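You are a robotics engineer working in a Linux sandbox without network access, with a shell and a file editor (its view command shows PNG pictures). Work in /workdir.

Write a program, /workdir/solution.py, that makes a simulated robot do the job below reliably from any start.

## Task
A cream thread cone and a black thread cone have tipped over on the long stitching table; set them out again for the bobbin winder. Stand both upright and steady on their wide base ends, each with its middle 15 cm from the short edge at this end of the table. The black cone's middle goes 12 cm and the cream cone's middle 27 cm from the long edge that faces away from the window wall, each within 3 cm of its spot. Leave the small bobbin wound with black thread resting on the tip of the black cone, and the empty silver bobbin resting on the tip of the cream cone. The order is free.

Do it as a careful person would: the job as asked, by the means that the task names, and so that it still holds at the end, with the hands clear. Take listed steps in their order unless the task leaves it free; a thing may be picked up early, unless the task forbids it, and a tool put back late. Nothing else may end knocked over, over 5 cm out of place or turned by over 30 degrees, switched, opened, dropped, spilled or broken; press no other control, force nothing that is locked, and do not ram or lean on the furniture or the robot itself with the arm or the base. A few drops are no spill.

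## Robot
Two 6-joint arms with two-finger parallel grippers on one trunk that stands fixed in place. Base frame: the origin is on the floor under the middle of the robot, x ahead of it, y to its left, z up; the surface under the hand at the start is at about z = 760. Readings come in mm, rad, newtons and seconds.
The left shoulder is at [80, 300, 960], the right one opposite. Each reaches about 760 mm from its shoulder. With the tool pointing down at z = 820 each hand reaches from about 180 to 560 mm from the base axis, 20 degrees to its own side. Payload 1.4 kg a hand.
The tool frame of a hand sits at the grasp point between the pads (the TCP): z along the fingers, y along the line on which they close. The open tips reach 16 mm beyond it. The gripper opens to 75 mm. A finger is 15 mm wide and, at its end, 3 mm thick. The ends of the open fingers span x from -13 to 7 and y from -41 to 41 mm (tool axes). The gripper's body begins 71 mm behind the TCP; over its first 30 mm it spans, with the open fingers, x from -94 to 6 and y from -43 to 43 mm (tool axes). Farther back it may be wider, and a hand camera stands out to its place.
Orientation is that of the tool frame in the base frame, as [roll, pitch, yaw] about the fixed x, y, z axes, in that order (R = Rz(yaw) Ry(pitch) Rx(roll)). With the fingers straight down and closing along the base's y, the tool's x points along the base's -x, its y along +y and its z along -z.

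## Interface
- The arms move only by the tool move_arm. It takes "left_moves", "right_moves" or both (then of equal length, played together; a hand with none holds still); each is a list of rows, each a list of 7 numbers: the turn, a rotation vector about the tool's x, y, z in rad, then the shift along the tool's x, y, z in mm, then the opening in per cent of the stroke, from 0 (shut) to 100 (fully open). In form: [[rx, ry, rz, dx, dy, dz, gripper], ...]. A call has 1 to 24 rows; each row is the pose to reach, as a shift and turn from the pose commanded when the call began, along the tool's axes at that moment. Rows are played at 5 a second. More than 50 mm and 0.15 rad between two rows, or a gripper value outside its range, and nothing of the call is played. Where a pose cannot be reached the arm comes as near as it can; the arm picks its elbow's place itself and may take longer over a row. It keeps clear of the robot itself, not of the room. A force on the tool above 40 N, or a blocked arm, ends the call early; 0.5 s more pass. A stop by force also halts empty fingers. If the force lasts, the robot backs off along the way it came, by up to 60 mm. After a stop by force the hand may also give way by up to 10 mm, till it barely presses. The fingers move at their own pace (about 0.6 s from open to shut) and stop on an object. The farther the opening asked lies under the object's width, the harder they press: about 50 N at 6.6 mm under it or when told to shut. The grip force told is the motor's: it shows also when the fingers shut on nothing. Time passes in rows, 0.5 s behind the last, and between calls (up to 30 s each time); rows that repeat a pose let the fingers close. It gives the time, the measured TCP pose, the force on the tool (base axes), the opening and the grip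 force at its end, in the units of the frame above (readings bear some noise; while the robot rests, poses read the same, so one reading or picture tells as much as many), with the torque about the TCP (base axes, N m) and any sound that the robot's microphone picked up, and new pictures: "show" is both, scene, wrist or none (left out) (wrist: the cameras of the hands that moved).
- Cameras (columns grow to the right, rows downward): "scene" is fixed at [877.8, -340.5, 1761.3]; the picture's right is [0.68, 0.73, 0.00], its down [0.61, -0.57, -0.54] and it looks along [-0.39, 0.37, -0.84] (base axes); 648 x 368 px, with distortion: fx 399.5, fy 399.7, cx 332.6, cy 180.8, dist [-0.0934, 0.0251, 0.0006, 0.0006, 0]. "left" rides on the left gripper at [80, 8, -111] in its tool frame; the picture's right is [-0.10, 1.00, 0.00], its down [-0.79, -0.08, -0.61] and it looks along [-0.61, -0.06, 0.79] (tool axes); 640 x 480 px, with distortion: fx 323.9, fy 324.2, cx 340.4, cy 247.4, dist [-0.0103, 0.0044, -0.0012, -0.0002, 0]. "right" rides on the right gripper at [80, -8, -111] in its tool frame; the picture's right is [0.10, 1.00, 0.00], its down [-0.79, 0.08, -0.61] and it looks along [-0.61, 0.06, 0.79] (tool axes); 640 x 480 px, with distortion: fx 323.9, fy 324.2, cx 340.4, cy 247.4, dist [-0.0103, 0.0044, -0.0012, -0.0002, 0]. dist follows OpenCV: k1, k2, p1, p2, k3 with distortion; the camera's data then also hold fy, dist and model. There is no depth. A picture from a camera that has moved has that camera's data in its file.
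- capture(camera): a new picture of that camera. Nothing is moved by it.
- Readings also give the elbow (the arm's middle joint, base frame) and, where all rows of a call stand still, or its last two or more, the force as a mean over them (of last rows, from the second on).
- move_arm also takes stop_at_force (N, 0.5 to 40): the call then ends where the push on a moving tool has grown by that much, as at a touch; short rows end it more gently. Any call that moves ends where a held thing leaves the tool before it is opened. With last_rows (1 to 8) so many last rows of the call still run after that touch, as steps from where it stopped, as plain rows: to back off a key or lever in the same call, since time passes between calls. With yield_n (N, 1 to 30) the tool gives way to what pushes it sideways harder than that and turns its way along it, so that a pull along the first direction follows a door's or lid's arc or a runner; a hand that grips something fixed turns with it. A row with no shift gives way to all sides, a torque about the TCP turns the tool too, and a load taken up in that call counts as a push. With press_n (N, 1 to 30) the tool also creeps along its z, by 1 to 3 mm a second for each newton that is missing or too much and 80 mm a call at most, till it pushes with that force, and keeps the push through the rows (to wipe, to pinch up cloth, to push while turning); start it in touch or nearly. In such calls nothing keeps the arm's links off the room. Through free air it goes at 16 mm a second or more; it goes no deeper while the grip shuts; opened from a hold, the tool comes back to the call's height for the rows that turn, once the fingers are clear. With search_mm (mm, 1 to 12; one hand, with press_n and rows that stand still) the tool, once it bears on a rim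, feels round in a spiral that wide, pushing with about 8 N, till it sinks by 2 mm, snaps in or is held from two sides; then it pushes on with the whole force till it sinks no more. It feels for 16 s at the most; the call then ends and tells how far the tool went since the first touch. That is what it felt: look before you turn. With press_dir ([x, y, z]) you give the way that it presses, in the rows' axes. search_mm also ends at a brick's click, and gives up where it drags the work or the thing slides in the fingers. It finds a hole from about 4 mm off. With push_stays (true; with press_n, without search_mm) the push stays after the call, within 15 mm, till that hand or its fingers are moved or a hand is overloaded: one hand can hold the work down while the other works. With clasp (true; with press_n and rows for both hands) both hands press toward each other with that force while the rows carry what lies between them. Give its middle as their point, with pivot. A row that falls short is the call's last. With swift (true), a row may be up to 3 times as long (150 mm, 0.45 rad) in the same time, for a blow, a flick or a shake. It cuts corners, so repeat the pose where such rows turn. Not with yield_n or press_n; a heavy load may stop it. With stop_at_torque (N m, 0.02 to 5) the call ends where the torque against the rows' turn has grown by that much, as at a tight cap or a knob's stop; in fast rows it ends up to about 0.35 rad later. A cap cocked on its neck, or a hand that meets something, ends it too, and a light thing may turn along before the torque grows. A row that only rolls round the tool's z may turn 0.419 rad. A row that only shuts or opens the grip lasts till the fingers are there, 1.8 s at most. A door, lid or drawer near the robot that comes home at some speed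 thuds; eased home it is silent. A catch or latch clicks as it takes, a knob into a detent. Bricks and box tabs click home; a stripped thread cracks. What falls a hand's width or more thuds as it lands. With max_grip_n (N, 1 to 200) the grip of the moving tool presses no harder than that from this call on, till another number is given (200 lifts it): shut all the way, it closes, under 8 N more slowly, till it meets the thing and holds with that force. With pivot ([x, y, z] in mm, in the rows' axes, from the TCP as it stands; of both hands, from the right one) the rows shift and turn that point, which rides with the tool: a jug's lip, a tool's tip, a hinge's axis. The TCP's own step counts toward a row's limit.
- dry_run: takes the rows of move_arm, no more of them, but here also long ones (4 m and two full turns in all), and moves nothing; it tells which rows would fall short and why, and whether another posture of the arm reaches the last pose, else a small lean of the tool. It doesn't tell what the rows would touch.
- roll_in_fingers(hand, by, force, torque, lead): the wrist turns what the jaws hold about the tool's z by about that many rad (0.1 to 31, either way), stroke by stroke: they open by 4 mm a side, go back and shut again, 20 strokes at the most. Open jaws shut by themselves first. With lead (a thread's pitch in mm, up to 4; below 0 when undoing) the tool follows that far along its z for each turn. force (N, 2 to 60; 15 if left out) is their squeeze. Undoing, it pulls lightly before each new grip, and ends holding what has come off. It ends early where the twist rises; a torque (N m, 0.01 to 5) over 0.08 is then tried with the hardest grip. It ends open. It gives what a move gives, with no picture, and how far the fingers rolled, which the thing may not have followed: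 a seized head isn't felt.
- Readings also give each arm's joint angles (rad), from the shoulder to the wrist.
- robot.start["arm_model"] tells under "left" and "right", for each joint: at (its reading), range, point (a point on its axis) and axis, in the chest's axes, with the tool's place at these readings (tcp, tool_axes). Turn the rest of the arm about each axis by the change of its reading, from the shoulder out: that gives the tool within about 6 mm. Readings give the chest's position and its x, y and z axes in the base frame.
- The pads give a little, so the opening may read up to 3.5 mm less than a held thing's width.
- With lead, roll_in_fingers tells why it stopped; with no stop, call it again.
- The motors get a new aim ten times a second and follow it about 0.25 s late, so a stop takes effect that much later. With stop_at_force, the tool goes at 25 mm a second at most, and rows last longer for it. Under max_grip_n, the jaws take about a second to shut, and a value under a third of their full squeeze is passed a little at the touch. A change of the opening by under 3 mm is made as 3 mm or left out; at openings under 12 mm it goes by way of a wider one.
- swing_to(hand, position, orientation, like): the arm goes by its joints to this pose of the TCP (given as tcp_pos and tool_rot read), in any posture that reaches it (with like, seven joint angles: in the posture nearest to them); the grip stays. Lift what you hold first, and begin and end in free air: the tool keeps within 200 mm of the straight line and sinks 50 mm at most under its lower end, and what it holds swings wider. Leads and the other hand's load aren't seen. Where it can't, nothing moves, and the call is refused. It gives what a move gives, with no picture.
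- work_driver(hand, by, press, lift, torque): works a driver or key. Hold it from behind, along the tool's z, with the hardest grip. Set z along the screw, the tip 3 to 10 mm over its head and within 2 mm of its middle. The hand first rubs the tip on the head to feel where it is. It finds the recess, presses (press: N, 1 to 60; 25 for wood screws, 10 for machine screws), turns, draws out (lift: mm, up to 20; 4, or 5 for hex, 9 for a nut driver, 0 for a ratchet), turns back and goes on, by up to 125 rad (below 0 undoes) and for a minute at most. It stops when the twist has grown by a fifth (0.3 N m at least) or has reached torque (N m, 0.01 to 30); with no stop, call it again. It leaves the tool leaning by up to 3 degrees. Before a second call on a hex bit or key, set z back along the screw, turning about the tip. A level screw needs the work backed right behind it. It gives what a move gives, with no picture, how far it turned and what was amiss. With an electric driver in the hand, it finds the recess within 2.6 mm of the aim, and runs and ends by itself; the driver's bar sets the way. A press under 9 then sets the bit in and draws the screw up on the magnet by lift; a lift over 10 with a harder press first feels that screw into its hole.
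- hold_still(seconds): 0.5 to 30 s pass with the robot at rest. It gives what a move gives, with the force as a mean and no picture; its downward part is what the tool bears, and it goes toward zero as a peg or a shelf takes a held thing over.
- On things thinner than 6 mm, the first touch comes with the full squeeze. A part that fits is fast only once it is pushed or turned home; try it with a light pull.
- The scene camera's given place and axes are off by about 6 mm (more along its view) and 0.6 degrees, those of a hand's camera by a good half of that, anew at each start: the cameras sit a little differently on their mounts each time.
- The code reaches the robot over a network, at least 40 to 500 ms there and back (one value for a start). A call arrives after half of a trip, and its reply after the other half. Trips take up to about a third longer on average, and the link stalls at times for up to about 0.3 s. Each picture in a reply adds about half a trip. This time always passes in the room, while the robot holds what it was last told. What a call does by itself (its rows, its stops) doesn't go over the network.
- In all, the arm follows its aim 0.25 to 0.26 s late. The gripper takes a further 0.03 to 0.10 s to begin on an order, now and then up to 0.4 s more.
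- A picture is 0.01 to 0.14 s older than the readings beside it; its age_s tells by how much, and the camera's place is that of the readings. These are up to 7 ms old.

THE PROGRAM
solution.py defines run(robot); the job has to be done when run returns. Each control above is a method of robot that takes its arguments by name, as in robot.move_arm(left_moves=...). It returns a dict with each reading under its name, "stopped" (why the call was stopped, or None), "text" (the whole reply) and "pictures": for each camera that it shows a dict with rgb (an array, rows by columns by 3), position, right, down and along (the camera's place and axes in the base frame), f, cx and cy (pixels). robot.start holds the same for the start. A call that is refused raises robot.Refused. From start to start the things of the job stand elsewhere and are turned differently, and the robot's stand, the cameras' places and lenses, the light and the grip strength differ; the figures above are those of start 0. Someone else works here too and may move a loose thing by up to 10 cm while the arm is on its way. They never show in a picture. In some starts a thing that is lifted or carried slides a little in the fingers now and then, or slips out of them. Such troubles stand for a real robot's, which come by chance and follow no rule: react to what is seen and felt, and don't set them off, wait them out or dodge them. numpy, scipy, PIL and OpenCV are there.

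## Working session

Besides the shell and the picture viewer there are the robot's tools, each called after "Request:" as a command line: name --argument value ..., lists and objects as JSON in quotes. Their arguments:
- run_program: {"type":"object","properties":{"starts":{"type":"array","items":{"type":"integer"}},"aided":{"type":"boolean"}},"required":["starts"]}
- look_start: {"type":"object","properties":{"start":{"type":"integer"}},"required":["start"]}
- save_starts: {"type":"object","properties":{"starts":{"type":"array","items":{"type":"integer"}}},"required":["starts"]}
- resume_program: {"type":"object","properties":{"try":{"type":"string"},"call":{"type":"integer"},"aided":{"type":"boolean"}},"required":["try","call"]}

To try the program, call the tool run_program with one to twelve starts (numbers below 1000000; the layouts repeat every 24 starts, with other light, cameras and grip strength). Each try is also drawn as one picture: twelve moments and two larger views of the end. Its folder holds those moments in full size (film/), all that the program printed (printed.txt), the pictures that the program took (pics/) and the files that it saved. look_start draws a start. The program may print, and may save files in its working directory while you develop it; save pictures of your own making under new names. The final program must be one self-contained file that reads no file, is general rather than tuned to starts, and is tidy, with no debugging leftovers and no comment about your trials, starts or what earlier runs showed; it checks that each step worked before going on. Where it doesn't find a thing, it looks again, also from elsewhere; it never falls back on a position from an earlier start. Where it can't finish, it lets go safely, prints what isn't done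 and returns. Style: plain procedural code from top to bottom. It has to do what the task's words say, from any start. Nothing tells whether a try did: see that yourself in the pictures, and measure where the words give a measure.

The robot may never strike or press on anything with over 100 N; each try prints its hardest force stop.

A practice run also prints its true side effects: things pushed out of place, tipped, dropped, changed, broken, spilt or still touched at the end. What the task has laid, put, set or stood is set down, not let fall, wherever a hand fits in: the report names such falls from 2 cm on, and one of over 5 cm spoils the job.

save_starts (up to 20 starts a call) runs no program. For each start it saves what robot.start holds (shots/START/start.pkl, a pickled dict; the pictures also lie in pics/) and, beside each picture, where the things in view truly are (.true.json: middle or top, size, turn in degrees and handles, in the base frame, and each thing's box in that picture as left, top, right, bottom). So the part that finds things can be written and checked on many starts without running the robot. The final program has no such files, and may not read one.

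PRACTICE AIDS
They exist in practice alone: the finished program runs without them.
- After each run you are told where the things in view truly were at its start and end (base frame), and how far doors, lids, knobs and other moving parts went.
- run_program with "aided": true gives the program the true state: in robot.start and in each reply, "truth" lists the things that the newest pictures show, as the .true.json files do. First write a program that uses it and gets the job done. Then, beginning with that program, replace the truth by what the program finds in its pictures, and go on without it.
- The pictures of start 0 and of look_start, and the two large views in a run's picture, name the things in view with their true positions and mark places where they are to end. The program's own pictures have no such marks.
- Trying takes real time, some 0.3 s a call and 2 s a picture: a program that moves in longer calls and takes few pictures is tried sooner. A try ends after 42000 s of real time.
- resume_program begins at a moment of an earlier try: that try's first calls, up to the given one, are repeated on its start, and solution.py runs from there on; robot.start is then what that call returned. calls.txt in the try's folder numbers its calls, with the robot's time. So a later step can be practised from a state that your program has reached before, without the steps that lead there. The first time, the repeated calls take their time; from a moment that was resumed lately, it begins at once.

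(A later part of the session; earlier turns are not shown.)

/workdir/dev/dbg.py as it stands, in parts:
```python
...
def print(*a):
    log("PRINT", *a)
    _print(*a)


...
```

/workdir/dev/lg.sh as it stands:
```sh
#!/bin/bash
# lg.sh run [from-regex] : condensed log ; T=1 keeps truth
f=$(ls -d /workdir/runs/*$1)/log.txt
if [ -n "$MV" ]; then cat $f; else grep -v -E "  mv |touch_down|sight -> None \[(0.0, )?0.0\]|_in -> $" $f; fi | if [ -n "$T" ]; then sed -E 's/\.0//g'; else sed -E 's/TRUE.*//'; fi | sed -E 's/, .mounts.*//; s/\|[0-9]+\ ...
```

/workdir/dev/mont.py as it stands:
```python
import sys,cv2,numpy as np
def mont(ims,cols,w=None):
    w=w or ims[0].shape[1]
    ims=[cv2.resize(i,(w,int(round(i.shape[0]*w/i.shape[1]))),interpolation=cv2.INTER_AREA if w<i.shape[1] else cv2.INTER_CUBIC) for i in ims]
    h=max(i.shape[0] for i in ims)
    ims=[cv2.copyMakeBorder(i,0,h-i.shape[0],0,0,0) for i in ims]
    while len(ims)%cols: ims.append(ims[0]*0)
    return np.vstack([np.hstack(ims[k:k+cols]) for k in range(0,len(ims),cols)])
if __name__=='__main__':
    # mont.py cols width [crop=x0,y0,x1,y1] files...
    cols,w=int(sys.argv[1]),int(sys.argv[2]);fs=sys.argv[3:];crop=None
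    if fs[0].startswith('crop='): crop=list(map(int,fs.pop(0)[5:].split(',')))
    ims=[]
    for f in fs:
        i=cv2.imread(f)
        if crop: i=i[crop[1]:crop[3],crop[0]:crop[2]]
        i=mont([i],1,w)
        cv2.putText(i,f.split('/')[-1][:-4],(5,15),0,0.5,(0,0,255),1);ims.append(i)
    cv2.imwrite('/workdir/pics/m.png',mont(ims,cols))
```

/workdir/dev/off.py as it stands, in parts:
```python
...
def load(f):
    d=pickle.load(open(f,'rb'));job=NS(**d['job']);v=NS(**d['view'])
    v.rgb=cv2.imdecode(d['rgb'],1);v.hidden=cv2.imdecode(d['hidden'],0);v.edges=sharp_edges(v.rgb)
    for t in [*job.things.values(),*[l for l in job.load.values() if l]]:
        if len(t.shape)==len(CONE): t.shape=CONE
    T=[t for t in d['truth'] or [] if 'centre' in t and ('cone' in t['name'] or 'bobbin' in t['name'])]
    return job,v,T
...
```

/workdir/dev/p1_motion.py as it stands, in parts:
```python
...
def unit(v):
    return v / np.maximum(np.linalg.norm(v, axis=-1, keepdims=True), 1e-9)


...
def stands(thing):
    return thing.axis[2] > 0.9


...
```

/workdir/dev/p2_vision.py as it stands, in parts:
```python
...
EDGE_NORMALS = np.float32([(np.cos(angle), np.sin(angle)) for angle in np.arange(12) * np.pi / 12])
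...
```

```bash
cd /workdir/dev; export OMP_NUM_THREADS=1 OPENBLAS_NUM_THREADS=1; cat /tmp/g0.txt; cat > t57.py <<'EOF'
from off import *
D=pickle.load(open('glare0.pkl','rb'))+pickle.load(open('glare1.pkl','rb'))
print(len(D))
def score(x,disc,thr=.975):
    px,nr,sh,w=x.dbg
    s2=sh*np.where(x.level>thr,disc+(1-disc)*w,1)
    facing=np.square(nr@EDGE_NORMALS.T)*s2[:,None]
    return (w@s2/s2.sum()+np.min(w@facing/(facing.sum(0)+1e-6)))/2*min(sh.sum()/.75,1)
rows={'cream':[],'black':[],'bob':[],'fcone':[],'fbob':[]}
for f,pos,T,C,B in D:
    for kind,L,key in (('cone',C,'cone'),('bob',B,'bobbin')):
        used=set();kept=[]
        for x in sorted(L,key=lambda x:-x.score):
            if not x.plain or (kind=='cone' and x.name is None): continue
            ray=unit(x.centre-pos)
            if any(np.linalg.norm(np.cross(x.centre-o.centre,unit(o.centre-pos)))<(38 if kind=='cone' else 16) for o in kept): continue
            kept.append(x)
            ds=[(np.linalg.norm(np.cross(np.array(t['centre'])-pos,ray)),i) for i,t in enumerate(T) if key in t['name'] and (kind=='bob' or (t['tilt']<30)==stands(x))]
            d,i=min(ds,default=(999,0))
            oncone=any(np.linalg.norm(np.cross(np.array(t['centre'])-pos,ray))<70 for t in T if 'cone' in t['name'])
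            if d<(45 if kind=='cone' else 38) and i not in used:
                used.add(i);rows['bob' if kind=='bob' else x.name].append((f,x))
            elif kind=='cone' or not oncone: rows['f'+kind].append((f,x))
for disc in (1,.5,.3,.15):
    print('disc',disc)
    for k,L in rows.items():
        s=np.array([score(x,disc) for f,x in L])
        print('  ',k,len(s),(np.percentile(s,[3,10,25,50,75] if k[0]!='f' else [50,90,97,99,100])*100).round(),[(s>t).sum() for t in (.3,.36,.4,.44,.5)])
for k in ('fcone','fbob'):
    for f,x in sorted(rows[k],key=lambda r:-score(r[1],.3))[:12]: print(k,f[14:],'%.2f %.2f'%(x.score,score(x,.3)),x.centre,x.name)
pickle.dump(rows,open('rows57.pkl','wb'))
EOF
python3 t57.py | sed 's/np.int64//g'
```

```text
290
disc 1
   cream 175 [28. 40. 48. 58. 65.] [(166), (161), (157), (146), (128)]
   black 138 [29. 43. 51. 58. 66.] [(132), (129), (128), (122), (106)]
   bob 237 [21. 28. 45. 68. 75.] [(208), (196), (190), (181), (175)]
   fcone 510 [21. 28. 35. 39. 43.] [(38), (11), (5), (0), (0)]
   fbob 238 [24. 33. 43. 71. 72.] [(49), (16), (9), (7), (5)]
disc 0.5
   cream 175 [29. 43. 51. 59. 65.] [(168), (161), (159), (153), (133)]
   black 138 [29. 43. 51. 58. 66.] [(133), (129), (128), (122), (108)]
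   bob 237 [22. 28. 47. 68. 75.] [(210), (199), (192), (185), (175)]
   fcone 510 [22. 29. 35. 39. 44.] [(45), (11), (5), (0), (0)]
   fbob 238 [24. 34. 43. 71. 72.] [(52), (16), (9), (7), (5)]
disc 0.3
   cream 175 [29. 43. 52. 60. 65.] [(168), (161), (159), (154), (135)]
   black 138 [29. 43. 51. 58. 66.] [(133), (129), (128), (122), (109)]
   bob 237 [22. 28. 49. 68. 75.] [(210), (199), (193), (186), (176)]
   fcone 510 [22. 30. 36. 39. 44.] [(55), (15), (5), (0), (0)]
   fbob 238 [24. 34. 43. 71. 72.] [(54), (19), (10), (7), (5)]
disc 0.15
   cream 175 [29. 43. 53. 60. 65.] [(168), (162), (159), (155), (135)]
   black 138 [29. 43. 51. 58. 66.] [(133), (130), (128), (122), (109)]
   bob 237 [22. 28. 51. 68. 75.] [(211), (200), (193), (187), (179)]
   fcone 510 [23. 32. 37. 41. 44.] [(74), (22), (7), (2), (0)]
   fbob 238 [24. 35. 45. 71. 72.] [(56), (21), (13), (8), (5)]
fcone 016_start105/v001_right_survey.pkl 0.43 0.44 [716.3  53.  793.3] cream
fcone 012_start57/v001_right_run.pkl 0.43 0.44 [733.2  56.2 788.6] cream
fcone 017_start129/v017_right_hover_over.pkl 0.42 0.42 [639.3  17.2 821.1] cream
fcone 017_start129/v001_right_survey.pkl 0.41 0.42 [720.5  54.4 797. ] cream
fcone 017_start129/v016_right_hover_over.pkl 0.40 0.40 [626.3  12.3 828.8] cream
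fcone 018_start121/v062_left_hover_over.pkl 0.40 0.40 [752.3 113.1 787.9] black
fcone 017_start107/v044_left_check_cone.pkl 0.39 0.39 [228.8 -61.2 780.8] cream
fcone 018_start120/v018_right_hover_over.pkl 0.36 0.38 [694.9 -26.1 788.4] cream
fcone 018_start126/v057_right_hover_over.pkl 0.32 0.38 [483.5  70.4 788.9] cream
fcone 017_start100/v038_right_hunt.pkl 0.37 0.37 [512.2 -86.  791.7] black
fcone 018_start126/v034_left_hover_over.pkl 0.24 0.37 [ 557.5 -129.2  797.7] cream
fcone 013_start66/v007_left_run.pkl 0.37 0.37 [818.6  29.4 819.7] cream
fbob 016_start105/v044_right_hunt.pkl 0.72 0.72 [691.5 -60.9 803.2] None
fbob 018_start125/v001_right_survey.pkl 0.72 0.72 [ 637.8 -296.9  752.2] None
fbob 016_start105/v002_right_survey.pkl 0.71 0.71 [712.  -57.  793.8] None
fbob 012_start57/v002_right_run.pkl 0.70 0.70 [713.6 -57.5 793. ] None
fbob 017_start100/v077_left_hover_over.pkl 0.50 0.50 [780.7  24.  764.3] None
fbob 018_start125/v111_right_hover_over.pkl 0.45 0.45 [714.6 -59.5 764.4] None
fbob 016_start105/v047_right_hunt.pkl 0.45 0.45 [715.6 -54.  787.6] None
fbob 017_start100/v070_right_hunt.pkl 0.44 0.44 [ 350.2 -348.8  765.9] None
fbob 017_start100/v070_right_hunt.pkl 0.26 0.40 [ 379.4 -359.3  765.1] None
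fbob 017_start100/v046_right_hunt.pkl 0.40 0.40 [794.8  -8.3 767.2] None
fbob 018_start126/v032_right_check_cone.pkl 0.40 0.40 [ 789.2 -102.1  764.7] None
fbob 012_start55/v006_right_run.pkl 0.40 0.40 [ 352.4 -396.8  746.2] None
```

```bash
cd /workdir/runs; for d in 01[678]_*; do awk -v d=$d '/carry -> tip/{match($0,/head.*/);h=substr($0,RSTART);n=0;on=1;sc=""} on&&/ sight -> /{sc=sc" "substr($4,2,4)} on&&/place_over_tip/{n++} on&&/(let_go|PRINT)/{print d,h,n,sc,($0~/PRINT/?substr($0,index($0,"Setback"),60):"ok");on=0}' $d/log.txt; done; for d in 01[678]_*; do echo $d $(grep -c . $d/log.txt) $(tail -1 $d/log.txt | cut -c1-150); done
```

```text
016_start105 head -0 lean 23 4  0.67 0.60 0.58 0.60 ok
016_start98 head 0 lean 18 4  0.63 0.66 0.65 0.69 ok
016_start98 head 0 lean 21 3  0.58 0.66 0.64 ok
017_start100 head -4 lean 27 5  0.63 0.62 0.63 0.62 0.60 ok
017_start100 head 4 lean 18 4  0.61 0.62 0.60 0.60 ok
017_start106 head -4 lean 16 4  0.55 0.58 0.58 0.60 ok
017_start106 head 0 lean 29 4  0.54 0.63 0.56 0.57 ok
017_start107 head -0 lean 15 3  0.67 0.62 0.59 ok
017_start107 head 3 lean 14 4  0.47 0.56 0.54 0.50 ok
017_start129 head 4 lean 24 3  0.68 0.66 0.63 ok
017_start129 head -0 lean 13 4  0.55 0.60 0.58 0.59 ok
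018_start120 head 4 lean 20 4  0.67 0.58 0.53 0.54 ok
018_start121 head -4 lean 32 4  0.65 0.63 0.63 0.63 ok
018_start123 head 4 lean 17 4  0.60 0.61 0.58 0.63 ok
018_start125 head 4 lean 18 4  0.52 0.58 0.57 0.62 ok
018_start125 head 4 lean 36 0  one Setback: the cream cone is not where it was.
018_start125 head -0 lean 20 4  0.41 0.48 0.47 0.52 ok
018_start126 head 4 lean 12 4  0.47 0.55 0.49 0.54 ok
018_start126 head -0 lean 13 3  0.57 0.61 0.54 ok
018_start127 head -4 lean 15 4  0.68 0.67 0.65 0.69 ok
018_start127 head -0 lean 21 4  0.60 0.64 0.60 0.58 ok
018_start128 head 4 lean 15 4  0.65 0.61 0.62 0.65 ok
018_start128 head 4 lean 30 4  0.67 0.67 0.58 0.60 ok
018_start132 head 4 lean 15 4  0.61 0.60 0.58 0.61 ok
018_start132 head 4 lean 16 4  0.64 0.66 0.63 0.65 ok
016_start105 347 [297|1065] END {'cream', 'wound', 'black'} {'black': 2, 'cream': 1, 'wound': 1, 'empty': 8}
016_start98 524 [475|1774] END {'black', 'cream', 'empty', 'wound'} {'black': 1, 'cream': 3, 'wound': 1, 'empty': 3}
017_start100 600 [507|2101] END {'cream', 'black', 'wound'} {'black': 1, 'cream': 1, 'wound': 3, 'empty': 8}
017_start106 289 [302|1255] END {'black', 'cream', 'empty', 'wound'} {'black': 1, 'cream': 2, 'wound': 1, 'empty': 1}
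017_start107 566 [539|2356] END {'cream', 'wound', 'empty'} {'black': 8, 'cream': 2, 'wound': 1, 'empty': 1}
017_start129 344 [332|1431] END {'wound', 'empty', 'black', 'cream'} {'black': 1, 'cream': 2, 'wound': 1, 'empty': 2}
018_start120 675 [557|2427] END {'cream', 'wound', 'black'} {'black': 4, 'cream': 2, 'wound': 1, 'empty': 8}
018_start121 681 [718|2959] END {'empty', 'cream', 'black'} {'black': 1, 'cream': 3, 'wound': 8, 'empty': 1}
018_start123 368 [314|1343] END {'black', 'cream', 'wound'} {'black': 1, 'cream': 1, 'wound': 1, 'empty': 8}
018_start125 768 [756|3350] END {'black', 'empty', 'wound'} {'black': 1, 'cream': 8, 'wound': 1, 'empty': 2}
018_start126 463 [418|1844] END {'cream', 'black', 'wound', 'empty'} {'black': 3, 'cream': 2, 'wound': 4, 'empty': 1}
018_start127 350 [332|1485] END {'empty', 'cream', 'black', 'wound'} {'black': 1, 'cream': 1, 'wound': 2, 'empty': 1}
018_start128 316 [324|1453] END {'wound', 'black', 'cream', 'empty'} {'black': 2, 'cream': 1, 'wound': 1, 'empty': 1}
018_start132 378 [370|1684] END {'cream', 'wound', 'black', 'empty'} {'black': 1, 'cream': 1, 'wound': 1, 'empty': 1}
```

```bash
cd /workdir/runs; grep -h "PRINT" 018_*/log.txt | sed -E 's/.*PRINT //; s/[0-9]+/N/g' | sort | uniq -c | sort -rn; cd ../dev; T=1 W=170 ./lg.sh 018_start121 2>/dev/null | grep -E "plan_grasp|carry|PRINT|attend" | sed -n 1,70p
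```

```text
     15 Setback: the empty bobbin is not where it was.
      5 Setback: the wound bobbin is not where it was.
      4 Setback: the right arm stopped: stopped in row N (right hand): the held thing left the tool; the commanded pose is now the measured one.
      3 While drawing back: no clear way for the left arm.
      3 Setback: there is no room to take the wound bobbin.
      3 Setback: the fingers do not get round the wound bobbin.
      3 Setback: the cream cone stands N mm off its spot.
      3 Setback: no clear way for the left arm.
      2 Setback: the black cone stands N mm off its spot.
      2 Not done: the empty bobbin is not in its place.
      1 Setback: the left arm stopped: stopped in row N (left hand): the held thing left the tool; the commanded pose is now the measured one.
      1 Setback: the cream cone is not where it was.
      1 Setback: the black cone is not where it was.
      1 Not done: the wound bobbin is not in its place.
      1 Not done: the cream cone is not in its place.
[29] attend_to === black
[29] plan_grasp -> black ['spot'] left cost -3.26 [615.3 110.7 779.1] head 2 lean 30 op 75 room 26
[42] plan_grasp -> black ['spot'] left cost -3.60 [624.7 105.  798.4] head 2 lean 45 op 75 room 26
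[70] carry -> spot [407.3  90.  837. ] head 59 lean 51
[79] carry -> spot [413.7  77.5 837.2] head 59 lean 51
[95] attend_to === cream
[95] plan_grasp -> cream ['spot'] right cost -3.23 [614.8  -7.7 786.2] head 4 lean 45 op 75 room 17
[101] plan_grasp -> cream ['spot'] right cost -3.64 [613.3  -1.5 791.5] head 3 lean 45 op 75 room 30
[126] PRINT Setback: the right arm stopped: stopped in row 7 (right hand): the held thing left the tool; the commanded pose is now the measured one.
[129] attend_to === cream
[132] plan_grasp -> cream ['spot', 'aside'] right cost -3.61 [574.6 -12.5 790.8] head 5 lean 45 op 75 room 29
[141] plan_grasp -> cream ['spot', 'aside'] right cost -3.55 [575.  -11.7 791.4] head 5 lean 45 op 75 room 30
[166] PRINT Setback: the right arm stopped: stopped in row 9 (right hand): the held thing left the tool; the commanded pose is now the measured one.
[168] attend_to === cream
[172] plan_grasp -> cream ['spot', 'aside'] right cost -3.59 [526.9 -21.1 790.1] head 4 lean 45 op 75 room 28
[180] plan_grasp -> cream ['spot', 'aside'] right cost -3.57 [525.7 -20.2 791.5] head 3 lean 30 op 75 room 41
[208] carry -> spot [405.7 -81.1 836.6] head -69 lean 65
[232] attend_to === wound
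[232] plan_grasp -> wound ['tip', 'aside'] left cost -1.64 [590.4  80.2 763. ] head -24 lean 30 op 48 room 37
[238] plan_grasp -> wound ['tip', 'aside'] left cost -1.82 [587.   62.1 775.2] head -24 lean 30 op 48 room 23
[243] PRINT Setback: the wound bobbin is not where it was.
[247] attend_to === empty
[247] plan_grasp -> empty ['tip', 'aside'] right cost -1.31 [ 653.2 -229.5  784.7] head -0 lean 30 op 48 room 14
[257] plan_grasp -> empty ['tip', 'aside'] right cost -1.76 [ 645.5 -236.6  782.4] head -12 lean 30 op 48 room 16
[284] carry -> tip [395.1 -77.6 906.7] head -4 lean 32
[306] attend_to === wound
[316] plan_grasp -> wound ['tip', 'aside'] left cost -0.84 [660.6  46.4 770.6] head -12 lean 45 op 48 room 9
[321] plan_grasp -> wound ['tip', 'aside'] left cost -0.73 [662.4  42.  776.1] head -12 lean 45 op 48 room 13
[351] carry -> None
[351] PRINT Setback: no clear way for the left arm.
[351] PRINT While drawing back: no clear way for the left arm.
[364] attend_to === wound
[364] plan_grasp -> wound ['tip', 'aside'] left cost -1.64 [656.7  42.9 782.4] head -12 lean 45 op 48 room 20
[368] plan_grasp -> wound ['tip', 'aside'] left cost 06 [671.   35.4 775.9] head -24 lean 45 op 38 room 10
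[386] PRINT Setback: the wound bobbin is not where it was.
[389] attend_to === wound
[402] plan_grasp -> wound ['tip', 'aside'] left cost -04 [666.3  50.8 763.8] head -12 lean 45 op 48 room 2
[414] plan_grasp -> wound ['tip', 'aside'] left cost 0.41 [671.6  33.  773.3] head -12 lean 52 op 48 room -6
[459] PRINT Setback: the fingers do not get round the wound bobbin.
[463] attend_to === wound
[463] plan_grasp -> wound ['tip', 'aside'] left cost -1.60 [627.2  52.2 783.8] head -0 lean 38 op 48 room 31
[467] plan_grasp -> wound ['tip', 'aside'] left cost -06 [668.1  37.5 772.7] head -12 lean 45 op 48 room 9
[498] carry -> None
[498] PRINT Setback: no clear way for the left arm.
[498] PRINT While drawing back: no clear way for the left arm.
[511] attend_to === wound
[511] plan_grasp -> wound ['tip', 'aside'] left cost -0.69 [670.2  32.8 782.7] head -24 lean 52 op 48 room 4
[515] plan_grasp -> wound ['tip', 'aside'] left cost 02 [676.5  28.7 775.7] head -24 lean 52 op 48 room -3
[563] PRINT Setback: the fingers do not get round the wound bobbin.
[567] attend_to === wound
[567] plan_grasp -> wound ['tip', 'aside'] left cost -1.89 [625.6  55.7 784.7] head -0 lean 38 op 48 room 29
[571] plan_grasp -> wound ['tip', 'aside'] left cost 0.48 [675.6  29.6 772.6] head -12 lean 52 op 48 room -6
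[617] PRINT Setback: the fingers do not get round the wound bobbin.
[621] attend_to === wound
[621] plan_grasp -> wound ['tip', 'aside'] left cost -1.47 [642.1  43.5 782.8] head -0 lean 45 op 48 room 21
[624] plan_grasp -> wound ['tip', 'aside'] left cost 0.67 [673.9  29.  773.1] head -12 lean 52 op 48 room -6
[689] carry -> None
[689] PRINT Setback: no clear way for the left arm.
[689] PRINT While drawing back: no clear way for the left arm.
[718] PRINT Not done: the wound bobbin is not in its place.
```

```bash
cd /workdir/dev; cat t49.py; echo ------; cat t42.py; T=1 W=150 ./lg.sh 018_start121 '^.402' 2>/dev/null | sed -E 's/TRUE.*(bobbin \[[^]]*\]).*/\1/' | head -60
```

```text
from off import *
W=lambda r,t:np.array([(-5.5,r),(-4.5,r),(-4.5,t),(4.5,t),(4.5,r),(5.5,r)])
SH={'w':W(11.5,10.3),'e':BOBBINS['empty']}
rows=[]
for f in sorted(glob.glob('/workdir/runs/01[6-9]_*/v*reach_round.pkl'))[int(sys.argv[1])::2]:
    job,v,T=load(f);h='left' if '_left_' in f else 'right'
    if job.opening[h]>60: continue
    p,R=read_pose(job,h)
    if p[2]-job.aim[h][0][2]<6 or p[2]>800: continue
    B=[t for t in T if 'bobbin' in t['name']]
    if not B: continue
    tb=min(B,key=lambda t:level_distance(np.array(t['centre']),p))
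    t=min([x for n,x in job.things.items() if n in CONE_OF],key=lambda x:level_distance(x.centre,p))
    g=max([fit(v,t,looseness(v,t.centre))]+search(v,SOME_BOBBIN,grid_round(t.centre,20.,2.),[UP],2.,2),key=lambda x:x.score)
    table=p[2]+np.min(FINGER_END@R[2]);pl=at_height_on_ray(v,g.centre,table+5.75)
    ahead=unit((pl-v.position)*[1,1,0]);el=np.degrees(np.arcsin(-unit(pl-v.position)[2]))
    o={}
    for k,sh in SH.items():
        ray=unit(g.centre-v.position)
        r=max([fit(v,Thing(shape=sh,centre=g.centre+d*ray,axis=unit(g.axis)),np.array([15,15,10,.08,.08,.2])) for d in (-14,0,8)],key=lambda x:x.score)
        tips=np.vstack([(FINGER_END+[0,job.opening[h]/2,0])*[1,s,1] for s in (1,-1)])@R.T+p
        n=r.axis;lev=(tips@n).min()+5.75;ry=r.centre-v.position
        pl2=v.position+ry*(lev-v.position@n)/(ry@n)
        o[k]=(r.score,(r.centre-p)@ahead,(pl2-p)@ahead,r.axis)
    k='e' if 'empty' in tb['name'] else 'w';oth='w' if k=='e' else 'e'
    print(f[14:30],f.split('/')[-1][:4],h[0],k,f'el {el:4.0f} gen {g.score:.2f} {(g.centre-p)@ahead:5.1f} | plane {(pl-p)@ahead:5.1f} tilted {o[k][2]:5.1f} size {o[k][1]:5.1f} | score {o[k][0]:.2f} other {o[oth][0]:.2f} {o[oth][1]:5.1f}',(100*o[k][3][:2]).round(), 'WRONG' if o[oth][0]>o[k][0] else '',flush=True)
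------
from off import *
rows=[]
fs=[f for f in sorted(glob.glob('/workdir/runs/01[4-9]_*/v*.pkl')) if '_scene_' not in f]
fs=fs[int(sys.argv[1])::2]
for f in fs:
    job,v,T=load(f)
    for n in SPOTS:
        t=job.things.get(n)
        if t is None or not in_picture(v,project(v,t.centre)): continue
        c=sight(v,t,40.)
        if c is None or c.score<.44: continue
        rims=np.vstack([CONE,(CONE[-1,0],0.)])
        bands=[sample(v.rgb,band_pixels(v,c,*rims[k:k+2])) for k in (0,1,2,3,4)]
        m=[np.median(b,axis=0).mean() if len(b)>8 else np.nan for b in bands]
        white=np.percentile(v.rgb.mean(2),90)
        bob=[b for b in T if 'bobbin' in b['name'] and b['centre'][2]>880 and level_distance(np.array(b['centre']),t.centre)<45]
        tip={}
        if stands(c) and job.held is None:
            for bn in BOBBINS:
                if CONE_OF[bn]==n:
                    seat=seat_on(c)
                    r=search(v,BOBBINS[bn],grid_round(seat,12.,2.),[c.axis],2.,3,np.array([10.,10.,1.5,.02,.02,.2]))
                    tip=[(round(x.score,2),round(np.linalg.norm(x.centre-seat),1)) for x in r]
        rows.append(dict(f=f,n=n,stands=stands(c),bob=bool(bob),m=m,white=white,name=cone_name(v,c),tip=tip,held=job.held))
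pickle.dump(rows,open(f'names{sys.argv[1]}.pkl','wb'))
[402]   LOOK 61 right hunt [2] bobbin [661, 46, 765]
[402] bobbins_in -> (0.60 [673.2  49.3 755.3] ax [ -3   1 100])
[402] take_in -> (['wound'], 'clutter', 9
[402] pick_up === wound ['tip', 'aside']
[402] plan_grasp -> wound ['tip', 'aside'] left cost -04 [666.3  50.8 763.8] head -12 lean 45 op 48 room 2
[414]   LOOK 62 left hover_over [16] bobbin [661, 46, 765]
[414] bobbins_in -> (0.69 [679.5  31.3 765.7] ax [ -4   4 100])
[414] take_in -> (['wound'], 'clutter', 8
[414] plan_grasp -> wound ['tip', 'aside'] left cost 0.41 [671.6  33.  773.3] head -12 lean 52 op 48 room -6
[420]   LOOK 63 left hover_over [3] bobbin [661, 46, 765]
[420] sight -> (0.57 [675.7  37.4 768.1] ax [-9  9 99]) moved [-3.8  6.1  2.4]
[422]   LOOK 64 left reach_round [6] bobbin [661, 46, 765]
[422] sight -> (0.68 [681.   39.1 769.4] ax [-9 10 99]) moved [5.3 1.7 1.3]
[427]   LOOK 65 left reach_round [2] bobbin [661, 46, 765]
[427] sight -> (0.56 [678.7  40.3 770.2] ax [-9  5 99]) moved [-2.3  1.3  0.8]
[437]   LOOK 66 left reach_round [8] bobbin [661, 46, 765]
[437] sight -> (0.47 [628.9  54.1 775.5] ax [  1   5 100]) moved [10.1 -0.7  1. ]
[444]   LOOK 67 left reach_round [6] bobbin [661, 46, 765]
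[444] sight -> (0.57 [677.6  39.3 770.8] ax [ -8   5 100]) moved [ 4.  -3.9 -2.9]
[452]   LOOK 68 left reach_round [3] bobbin [661, 46, 765]
[452] sight -> (0.50 [633.6  54.7 775.3] ax [  1   5 100]) moved [2.1 2.7 1. ]
[459]   LOOK 69 left reach_round [2] bobbin [661, 46, 765]
[459] sight -> (0.59 [679.5  38.7 771.3] ax [-8  7 99]) moved [19.2 -9.5 -2.8]
[459] PRINT Setback: the fingers do not get round the wound bobbin.
[459] recover === 
[463] attend_to === wound
[463] pick_up === wound ['tip', 'aside']
[463] plan_grasp -> wound ['tip', 'aside'] left cost -1.60 [627.2  52.2 783.8] head -0 lean 38 op 48 room 31
[467]   LOOK 70 left hover_over [3] bobbin [661, 46, 765]
[467] bobbins_in -> (0.64 [675.   36.  764.2] ax [ -4   3 100])
[467] take_in -> (['wound'], 'clutter', 4
[467] plan_grasp -> wound ['tip', 'aside'] left cost -06 [668.1  37.5 772.7] head -12 lean 45 op 48 room 9
[474]   LOOK 71 left hover_over [8] bobbin [661, 46, 765]
[474] sight -> (0.60 [670.9  40.1 768.5] ax [ -3   5 100]) moved [-4.1  4.1  4.3]
[477]   LOOK 72 left reach_round [13] bobbin [661, 46, 765]
[477] sight -> (0.61 [679.2  39.  767.8] ax [-9  8 99]) moved [ 8.2 -1.1 -0.6]
[482]   LOOK 73 left reach_round [2] bobbin [661, 46, 765]
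[482] sight -> (0.59 [679.2  38.6 767.8] ax [-12  10  99]) moved [ 0.  -0.4 -0.1]
[491]   LOOK 74 left reach_round [4] bobbin [661, 46, 765]
[491] sight -> (0.65 [680.3  36.  768.2] ax [-10   8  99]) moved [27.5 -9.7 -5.7]
[491] reach_round -> (00 [ 2.9  0.9 11. ] ax [-62   5 -78])
[496] name_by_feel -> ('wound', 22.2, 'wound')
[498]   LOOK 75 left check_load [4] bobbin [660, 43, 789]
[498] check_load -> ('(00 [-7.6 -1.8 25.1] ax [-66   0 -75])', [(0.67)])
[498] carry -> None
[498] put_aside === left
[498] PRINT Setback: no clear way for the left arm.
[498] recover === 
[498] put_aside === left
[498] PRINT While drawing back: no clear way for the left arm.
[504] let_go === left
[511] attend_to === wound
[511] pick_up === wound ['tip', 'aside']
[511] plan_grasp -> wound ['tip', 'aside'] left cost -0.69 [670.2  32.8 782.7] head -24 lean 52 op 48 room 4
[515]   LOOK 76 left hover_over [3] bobbin [669, 38, 765]
[515] bobbins_in -> (0.72 [683.9  25.5 768.2] ax [ -3   4 100])
[515] take_in -> (['wound'], 'clutter', 9
[515] plan_grasp -> wound ['tip', 'aside'] left cost 02 [676.5  28.7 775.7] head -24 lean 52 op 48 room -3
[521]   LOOK 77 left hover_over [6] bobbin [669, 38, 765]
[521] sight -> (0.59 [679.3  25.9 769.3] ax [-7  9 99]) moved [-4.6  0.4  1.2]
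```

```bash
cd /workdir/dev; export OMP_NUM_THREADS=1 OPENBLAS_NUM_THREADS=1; (python3 t49.py 0 > /tmp/a0.txt &); python3 t49.py 1 > /tmp/a1.txt; sleep 5; cat /tmp/a0.txt /tmp/a1.txt | sort -k6,6n | cut -c5-170
```

```text
start121/v06 v066 l w el    2 gen 0.48  13.8 | plane  59.1 tilted  64.3 size  -0.4 | score 0.47 other 0.41   3.9 [0. 4.] 
start121/v06 v068 l w el    2 gen 0.50   4.2 | plane  31.3 tilted  38.3 size -13.3 | score 0.46 other 0.41  -2.8 [0. 5.] 
start121/v08 v080 l w el    2 gen 0.43   8.4 | plane  41.4 tilted  45.6 size  -3.0 | score 0.44 other 0.39  -3.6 [0. 4.] 
start121/v08 v082 l w el    2 gen 0.42  23.1 | plane  31.7 tilted  63.5 size  -3.5 | score 0.45 other 0.42  -1.0 [-1. -5.] 
start121/v08 v088 l w el    2 gen 0.48   9.4 | plane  49.1 tilted  53.7 size  -5.8 | score 0.47 other 0.39   1.4 [0. 5.] 
start121/v09 v096 l w el    2 gen 0.50   9.6 | plane  52.6 tilted  50.1 size  -9.9 | score 0.46 other 0.41  -0.4 [0. 4.] 
start121/v06 v067 l w el    3 gen 0.46 -29.9 | plane -13.7 tilted  10.4 size -51.7 | score 0.49 other 0.38 -32.7 [2. 5.] 
start121/v06 v069 l w el    3 gen 0.44 -18.6 | plane   4.2 tilted -18.3 size  -9.2 | score 0.42 other 0.36  -9.5 [3. 4.] 
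start121/v08 v081 l w el    3 gen 0.38  -0.6 | plane -10.0 tilted -11.5 size  -1.1 | score 0.63 other 0.33 -25.7 [-1.  4.] 
start121/v08 v089 l w el    3 gen 0.45 -25.8 | plane  -9.3 tilted   0.2 size -38.4 | score 0.39 other 0.42   6.0 [2. 5.] WRONG
start121/v09 v090 l w el    3 gen 0.51   5.2 | plane  38.6 tilted  41.3 size -11.9 | score 0.49 other 0.40  -1.8 [0. 4.] 
start121/v09 v091 l w el    3 gen 0.43  -9.0 | plane -24.0 tilted -11.1 size  -4.3 | score 0.62 other 0.43 -22.4 [-2.  6.] 
start121/v09 v098 l w el    3 gen 0.55 -20.6 | plane -12.9 tilted   1.8 size -41.5 | score 0.46 other 0.39  -1.9 [1. 3.] 
start121/v09 v099 l w el    3 gen 0.55 -18.2 | plane  -1.9 tilted  18.9 size -34.5 | score 0.47 other 0.35 -11.5 [2. 6.] 
start121/v06 v065 l w el    4 gen 0.58  -2.7 | plane -58.7 tilted -31.5 size -20.7 | score 0.64 other 0.34 -10.4 [-2.  5.] 
start121/v08 v083 l w el    4 gen 0.60  16.5 | plane -43.9 tilted -18.3 size  -3.6 | score 0.63 other 0.32  11.4 [-2.  4.] 
start121/v09 v095 l w el    4 gen 0.56   0.8 | plane -51.6 tilted -28.8 size -17.6 | score 0.60 other 0.31  -9.3 [-2.  4.] 
start121/v09 v097 l w el    4 gen 0.41 -32.1 | plane -18.2 tilted -10.2 size -44.1 | score 0.43 other 0.39 -35.1 [2. 4.] 
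start121/v07 v079 l w el    5 gen 0.60   0.8 | plane -55.0 tilted -26.7 size -17.9 | score 0.65 other 0.43  -9.8 [-1.  4.] 
start121/v08 v087 l w el    5 gen 0.56  -0.4 | plane -72.5 tilted -30.7 size -19.4 | score 0.63 other 0.43 -14.4 [-2.  5.] 
start121/v06 v064 l w el    9 gen 0.68  18.6 | plane -68.9 tilted -43.9 size  -3.7 | score 0.66 other 0.35  12.8 [-3.  7.] 
start121/v05 v055 l w el   10 gen 0.69  31.9 | plane   5.3 tilted   7.7 size  11.0 | score 0.61 other 0.35  34.2 [-8.  6.] 
start121/v07 v074 l w el   10 gen 0.65  33.5 | plane   5.7 tilted   8.1 size  11.7 | score 0.63 other 0.34  32.1 [-6.  5.] 
start129/v03 v039 r e el   12 gen 0.39   6.6 | plane   7.0 tilted  10.3 size  13.0 | score 0.60 other 0.40  -3.8 [-13.  -1.] 
start121/v06 v060 l w el   12 gen 0.60   2.1 | plane -24.8 tilted -16.8 size -15.5 | score 0.68 other 0.42  -1.5 [-2.  5.] 
start121/v05 v054 l w el   13 gen 0.58   5.8 | plane -24.0 tilted -16.6 size -17.1 | score 0.67 other 0.42  -3.5 [-3.  5.] 
start121/v07 v073 l w el   13 gen 0.59   2.8 | plane -24.4 tilted -15.0 size -15.1 | score 0.62 other 0.39  -0.5 [-5.  5.] 
start100/v08 v081 l w el   19 gen 0.54  22.0 | plane   4.1 tilted   6.2 size   8.0 | score 0.53 other 0.38  25.5 [-4.  6.] 
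start100/v08 v080 l w el   21 gen 0.50   3.0 | plane -13.2 tilted  -8.7 size  -9.9 | score 0.57 other 0.44   5.3 [-4.  6.] 
start100/v02 v025 r e el   25 gen 0.58   4.2 | plane  12.4 tilted  11.6 size  11.0 | score 0.71 other 0.55  -3.9 [-7. -0.] 
start100/v02 v026 r e el   26 gen 0.61  -4.5 | plane   0.8 tilted   1.6 size   1.3 | score 0.71 other 0.54 -12.8 [-7.  0.] 
start125/v05 v053 r e el   26 gen 0.49   6.5 | plane   6.2 tilted   8.1 size  11.5 | score 0.61 other 0.46  -2.6 [ 9. -0.] 
start129/v02 v029 r w el   27 gen 0.70   9.4 | plane   0.5 tilted   2.3 size   2.2 | score 0.64 other 0.69  15.9 [-13.  -5.] WRONG
start121/v04 v042 r e el   27 gen 0.52   2.7 | plane   7.4 tilted   9.6 size   9.8 | score 0.60 other 0.46  -5.2 [2. 3.] 
start128/v04 v043 r w el   27 gen 0.58  17.5 | plane   7.4 tilted   7.1 size   8.2 | score 0.61 other 0.56  24.0 [2. 2.] 
start105/v03 v034 r w el   28 gen 0.64  15.0 | plane   6.2 tilted   5.8 size   5.5 | score 0.60 other 0.65  19.3 [-13.  -4.] WRONG
start106/v03 v038 r e el   28 gen 0.63   2.1 | plane   4.4 tilted   6.6 size   8.3 | score 0.72 other 0.57  -6.2 [-0. -5.] 
start120/v07 v070 r e el   28 gen 0.30   5.0 | plane   4.5 tilted  11.0 size  11.7 | score 0.50 other 0.38  -2.6 [10.  5.] 
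start120/v09 v090 r e el   28 gen 0.29   6.4 | plane   4.2 tilted   9.2 size  14.3 | score 0.49 other 0.36  -4.8 [11.  5.] 
start128/v04 v042 r w el   28 gen 0.61   8.8 | plane  -0.6 tilted  -0.8 size  -0.9 | score 0.62 other 0.56  14.0 [1. 3.] 
start129/v02 v028 r w el   29 gen 0.67   0.8 | plane  -8.4 tilted  -5.1 size  -4.9 | score 0.64 other 0.67   7.8 [-13.  -6.] WRONG
start105/v03 v033 r w el   30 gen 0.64   2.8 | plane  -8.0 tilted  -5.3 size  -6.5 | score 0.63 other 0.64   5.6 [-14.  -3.] WRONG
start120/v08 v080 r e el   31 gen 0.27   1.8 | plane -12.7 tilted -10.3 size  18.7 | score 0.28 other 0.28   1.2 [10. -2.] WRONG
start100/v08 v088 r w el   33 gen 0.68   9.7 | plane   3.5 tilted   3.2 size   3.0 | score 0.63 other 0.69  16.1 [-9. -3.] WRONG
start125/v05 v052 r e el   33 gen 0.66  10.1 | plane -21.8 tilted -24.4 size  16.1 | score 0.73 other 0.57   1.7 [ 9. -1.] 
start98/v049 v049 r w el   34 gen 0.63  15.3 | plane   5.8 tilted   6.3 size   4.6 | score 0.58 other 0.61  19.0 [-13.   1.] WRONG
start98/v065 v065 r e el   34 gen 0.43   7.5 | plane   7.8 tilted   9.6 size   9.1 | score 0.53 other 0.44  -4.4 [-9.  1.] 
start98/v066 v066 r e el   34 gen 0.50   5.8 | plane   4.3 tilted   6.2 size   6.5 | score 0.56 other 0.46  -7.0 [-9.  1.] 
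start98/v071 v071 r e el   34 gen 0.45   8.3 | plane   7.7 tilted   9.6 size   9.7 | score 0.56 other 0.46  -3.6 [-9.  0.] 
start98/v072 v072 r e el   34 gen 0.46   6.2 | plane   5.6 tilted   7.6 size   7.1 | score 0.55 other 0.44  -6.7 [-9.  1.] 
start98/v079 v079 r e el   34 gen 0.53   6.4 | plane   6.3 tilted   8.9 size   8.0 | score 0.62 other 0.52  -6.9 [-9.  2.] 
start120/v06 v060 r e el   34 gen 0.34   7.2 | plane -22.6 tilted -17.8 size  14.1 | score 0.49 other 0.39  -1.7 [11.  5.] 
start120/v08 v089 r e el   34 gen 0.36   9.1 | plane -24.0 tilted -19.7 size  17.8 | score 0.50 other 0.41   0.1 [10.  4.] 
start100/v08 v087 r w el   35 gen 0.67   2.4 | plane  -4.1 tilted  -3.3 size  -4.5 | score 0.63 other 0.68   8.8 [-9. -1.] WRONG
start127/v00 v008 r w el   35 gen 0.65  10.9 | plane   2.7 tilted   2.7 size   5.1 | score 0.64 other 0.66  17.1 [-1. -0.] WRONG
start98/v048 v048 r w el   36 gen 0.66   1.8 | plane  -7.1 tilted  -6.0 size  -6.8 | score 0.60 other 0.70   5.3 [-10.   3.] WRONG
start127/v04 v047 r w el   36 gen 0.75   7.9 | plane   1.6 tilted   1.7 size   1.5 | score 0.70 other 0.73  13.7 [-0. -3.] WRONG
start127/v00 v007 r w el   37 gen 0.69   3.1 | plane  -4.8 tilted  -4.8 size  -3.4 | score 0.65 other 0.68   8.5 [-0. -0.] WRONG
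start107/v01 v011 r e el   39 gen 0.65   2.1 | plane   6.8 tilted   7.3 size   7.2 | score 0.66 other 0.55  -4.9 [4. 1.] 
start107/v06 v060 r e el   39 gen 0.69   2.7 | plane   7.8 tilted   8.4 size   8.2 | score 0.72 other 0.60  -3.9 [4. 1.] 
start132/v02 v025 r e el   39 gen 0.65   5.5 | plane  11.7 tilted  12.2 size  10.7 | score 0.66 other 0.55  -1.3 [3. 1.] 
start107/v01 v012 r e el   40 gen 0.65  -2.6 | plane   2.0 tilted   1.9 size   2.3 | score 0.66 other 0.56  -9.1 [4. 1.] 
start107/v05 v050 r w el   40 gen 0.68   5.9 | plane   1.2 tilted   1.7 size   0.3 | score 0.67 other 0.69  12.4 [ 2. -1.] WRONG
start107/v06 v061 r e el   40 gen 0.70  -0.8 | plane   3.6 tilted   3.7 size   4.3 | score 0.69 other 0.59  -7.5 [4. 0.] 
start125/v08 v084 r e el   40 gen 0.70   3.9 | plane   5.8 tilted   7.8 size   9.3 | score 0.76 other 0.61  -2.5 [10.  0.] 
start126/v04 v046 r e el   40 gen 0.69   2.3 | plane   7.5 tilted   7.7 size   8.2 | score 0.69 other 0.58  -3.9 [-4. -3.] 
start127/v00 v006 r w el   40 gen 0.72   7.4 | plane -15.0 tilted -14.9 size   1.2 | score 0.67 other 0.73  13.3 [-0.  0.] WRONG
start128/v02 v029 r e el   40 gen 0.62   5.7 | plane   9.4 tilted  10.3 size  10.0 | score 0.63 other 0.55  -2.4 [5. 1.] 
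start132/v05 v052 r e el   40 gen 0.71   4.1 | plane   9.9 tilted  10.3 size   9.5 | score 0.74 other 0.61  -2.5 [4. 1.] 
start106/v02 v027 l w el   41 gen 0.64   9.0 | plane   2.6 tilted   2.6 size   3.9 | score 0.57 other 0.63  16.8 [-5.  1.] WRONG
start107/v04 v049 r w el   41 gen 0.69   0.3 | plane  -4.7 tilted  -4.4 size  -5.2 | score 0.67 other 0.71   6.3 [ 1. -1.] WRONG
start123/v03 v030 r w el   41 gen 0.69   8.8 | plane   2.0 tilted   2.7 size   2.8 | score 0.67 other 0.72  15.5 [2. 6.] WRONG
start125/v04 v042 r w el   41 gen 0.68  12.0 | plane   3.8 tilted   4.2 size   6.1 | score 0.63 other 0.66  17.5 [7. 0.] WRONG
start125/v08 v085 r e el   41 gen 0.70   1.6 | plane   3.6 tilted   5.2 size   6.4 | score 0.72 other 0.60  -4.9 [10.  0.] 
start126/v06 v067 r w el   41 gen 0.62   8.4 | plane   1.5 tilted   1.4 size   2.5 | score 0.54 other 0.63  14.3 [-9. -7.] WRONG
start127/v03 v034 r e el   41 gen 0.73   4.2 | plane   9.1 tilted   9.4 size   9.9 | score 0.79 other 0.64  -1.8 [ 1. -1.] 
start128/v03 v030 r e el   41 gen 0.62   2.0 | plane   6.4 tilted   6.8 size   6.5 | score 0.64 other 0.54  -5.8 [5. 2.] 
start132/v00 v008 r w el   41 gen 0.69   7.9 | plane   2.5 tilted   2.5 size   2.3 | score 0.65 other 0.71  14.3 [-1.  1.] WRONG
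start132/v02 v026 r e el   41 gen 0.70  -1.3 | plane   3.6 tilted   3.7 size   3.8 | score 0.71 other 0.60  -7.7 [3. 1.] 
start132/v05 v053 r e el   41 gen 0.72  -1.4 | plane   4.0 tilted   4.2 size   3.5 | score 0.73 other 0.60  -8.0 [3. 0.] 
start98/v008 v008 r w el   42 gen 0.71   8.8 | plane   1.7 tilted   1.9 size   0.9 | score 0.70 other 0.76  12.5 [-8. -5.] WRONG
start129/v04 v045 r e el   42 gen 0.83   3.2 | plane   5.4 tilted   8.3 size   8.9 | score 0.86 other 0.69  -2.7 [-12.   3.] 
start123/v02 v029 r w el   42 gen 0.71   3.0 | plane  -4.3 tilted  -3.9 size  -3.3 | score 0.67 other 0.71   9.1 [2. 6.] WRONG
start125/v00 v008 r w el   42 gen 0.65  10.6 | plane   2.9 tilted   4.0 size   4.4 | score 0.62 other 0.65  16.5 [4. 4.] WRONG
start126/v00 v008 r w el   42 gen 0.72   8.6 | plane   1.8 tilted   2.0 size   2.1 | score 0.67 other 0.73  14.3 [-3. -2.] WRONG
start126/v04 v047 r e el   42 gen 0.70  -2.7 | plane   1.5 tilted   2.0 size   2.5 | score 0.72 other 0.59  -8.9 [-4. -4.] 
start132/v00 v007 r w el   42 gen 0.69   3.3 | plane  -2.6 tilted  -2.3 size  -3.2 | score 0.65 other 0.71   8.5 [-0.  1.] WRONG
start132/v04 v041 r w el   42 gen 0.69   4.3 | plane  -1.0 tilted  -1.1 size  -1.8 | score 0.67 other 0.74  10.3 [ 1. -0.] WRONG
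start106/v02 v026 l w el   43 gen 0.56   3.4 | plane  -2.9 tilted  -1.8 size  -1.9 | score 0.52 other 0.60   9.2 [-4.  4.] WRONG
start120/v00 v008 r w el   43 gen 0.64  11.6 | plane   2.7 tilted   5.5 size   4.8 | score 0.57 other 0.63  19.6 [ 3. 10.] WRONG
start120/v05 v050 r w el   43 gen 0.65  10.1 | plane   2.0 tilted   3.9 size   3.3 | score 0.59 other 0.66  17.3 [6. 8.] WRONG
start125/v00 v007 r w el   43 gen 0.65   2.3 | plane  -4.7 tilted  -4.2 size  -4.3 | score 0.62 other 0.64   6.9 [5. 4.] WRONG
start125/v04 v041 r w el   43 gen 0.70   0.4 | plane  -6.5 tilted  -7.0 size  -5.8 | score 0.61 other 0.66   5.2 [6. 2.] WRONG
start126/v00 v007 r w el   43 gen 0.74   3.7 | plane  -3.2 tilted  -3.0 size  -2.6 | score 0.68 other 0.73   9.1 [-5. -3.] WRONG
start126/v06 v066 r w el   43 gen 0.62   1.7 | plane  -4.9 tilted  -4.8 size  -5.2 | score 0.55 other 0.60   6.5 [-5. -3.] WRONG
start127/v03 v035 r e el   43 gen 0.77   0.3 | plane   4.5 tilted   4.6 size   5.4 | score 0.82 other 0.64  -5.7 [ 1. -1.] 
start98/v007 v007 r w el   44 gen 0.72  -0.4 | plane  -5.5 tilted  -4.3 size  -6.0 | score 0.71 other 0.76   4.7 [-6. -6.] WRONG
start107/v04 v048 r w el   45 gen 0.80   1.1 | plane -19.2 tilted -19.1 size  -4.4 | score 0.75 other 0.82   6.9 [ 2. -0.] WRONG
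start120/v00 v007 r w el   45 gen 0.70   2.8 | plane  -4.9 tilted  -2.4 size  -3.4 | score 0.65 other 0.69   8.7 [ 3. 11.] WRONG
start120/v04 v049 r w el   45 gen 0.69   0.8 | plane  -6.5 tilted  -5.7 size  -6.3 | score 0.61 other 0.67   6.1 [6. 7.] WRONG
start126/v06 v065 r w el   47 gen 0.68   4.0 | plane -15.9 tilted -14.7 size  -2.1 | score 0.57 other 0.64  10.0 [-9. -5.] WRONG
```

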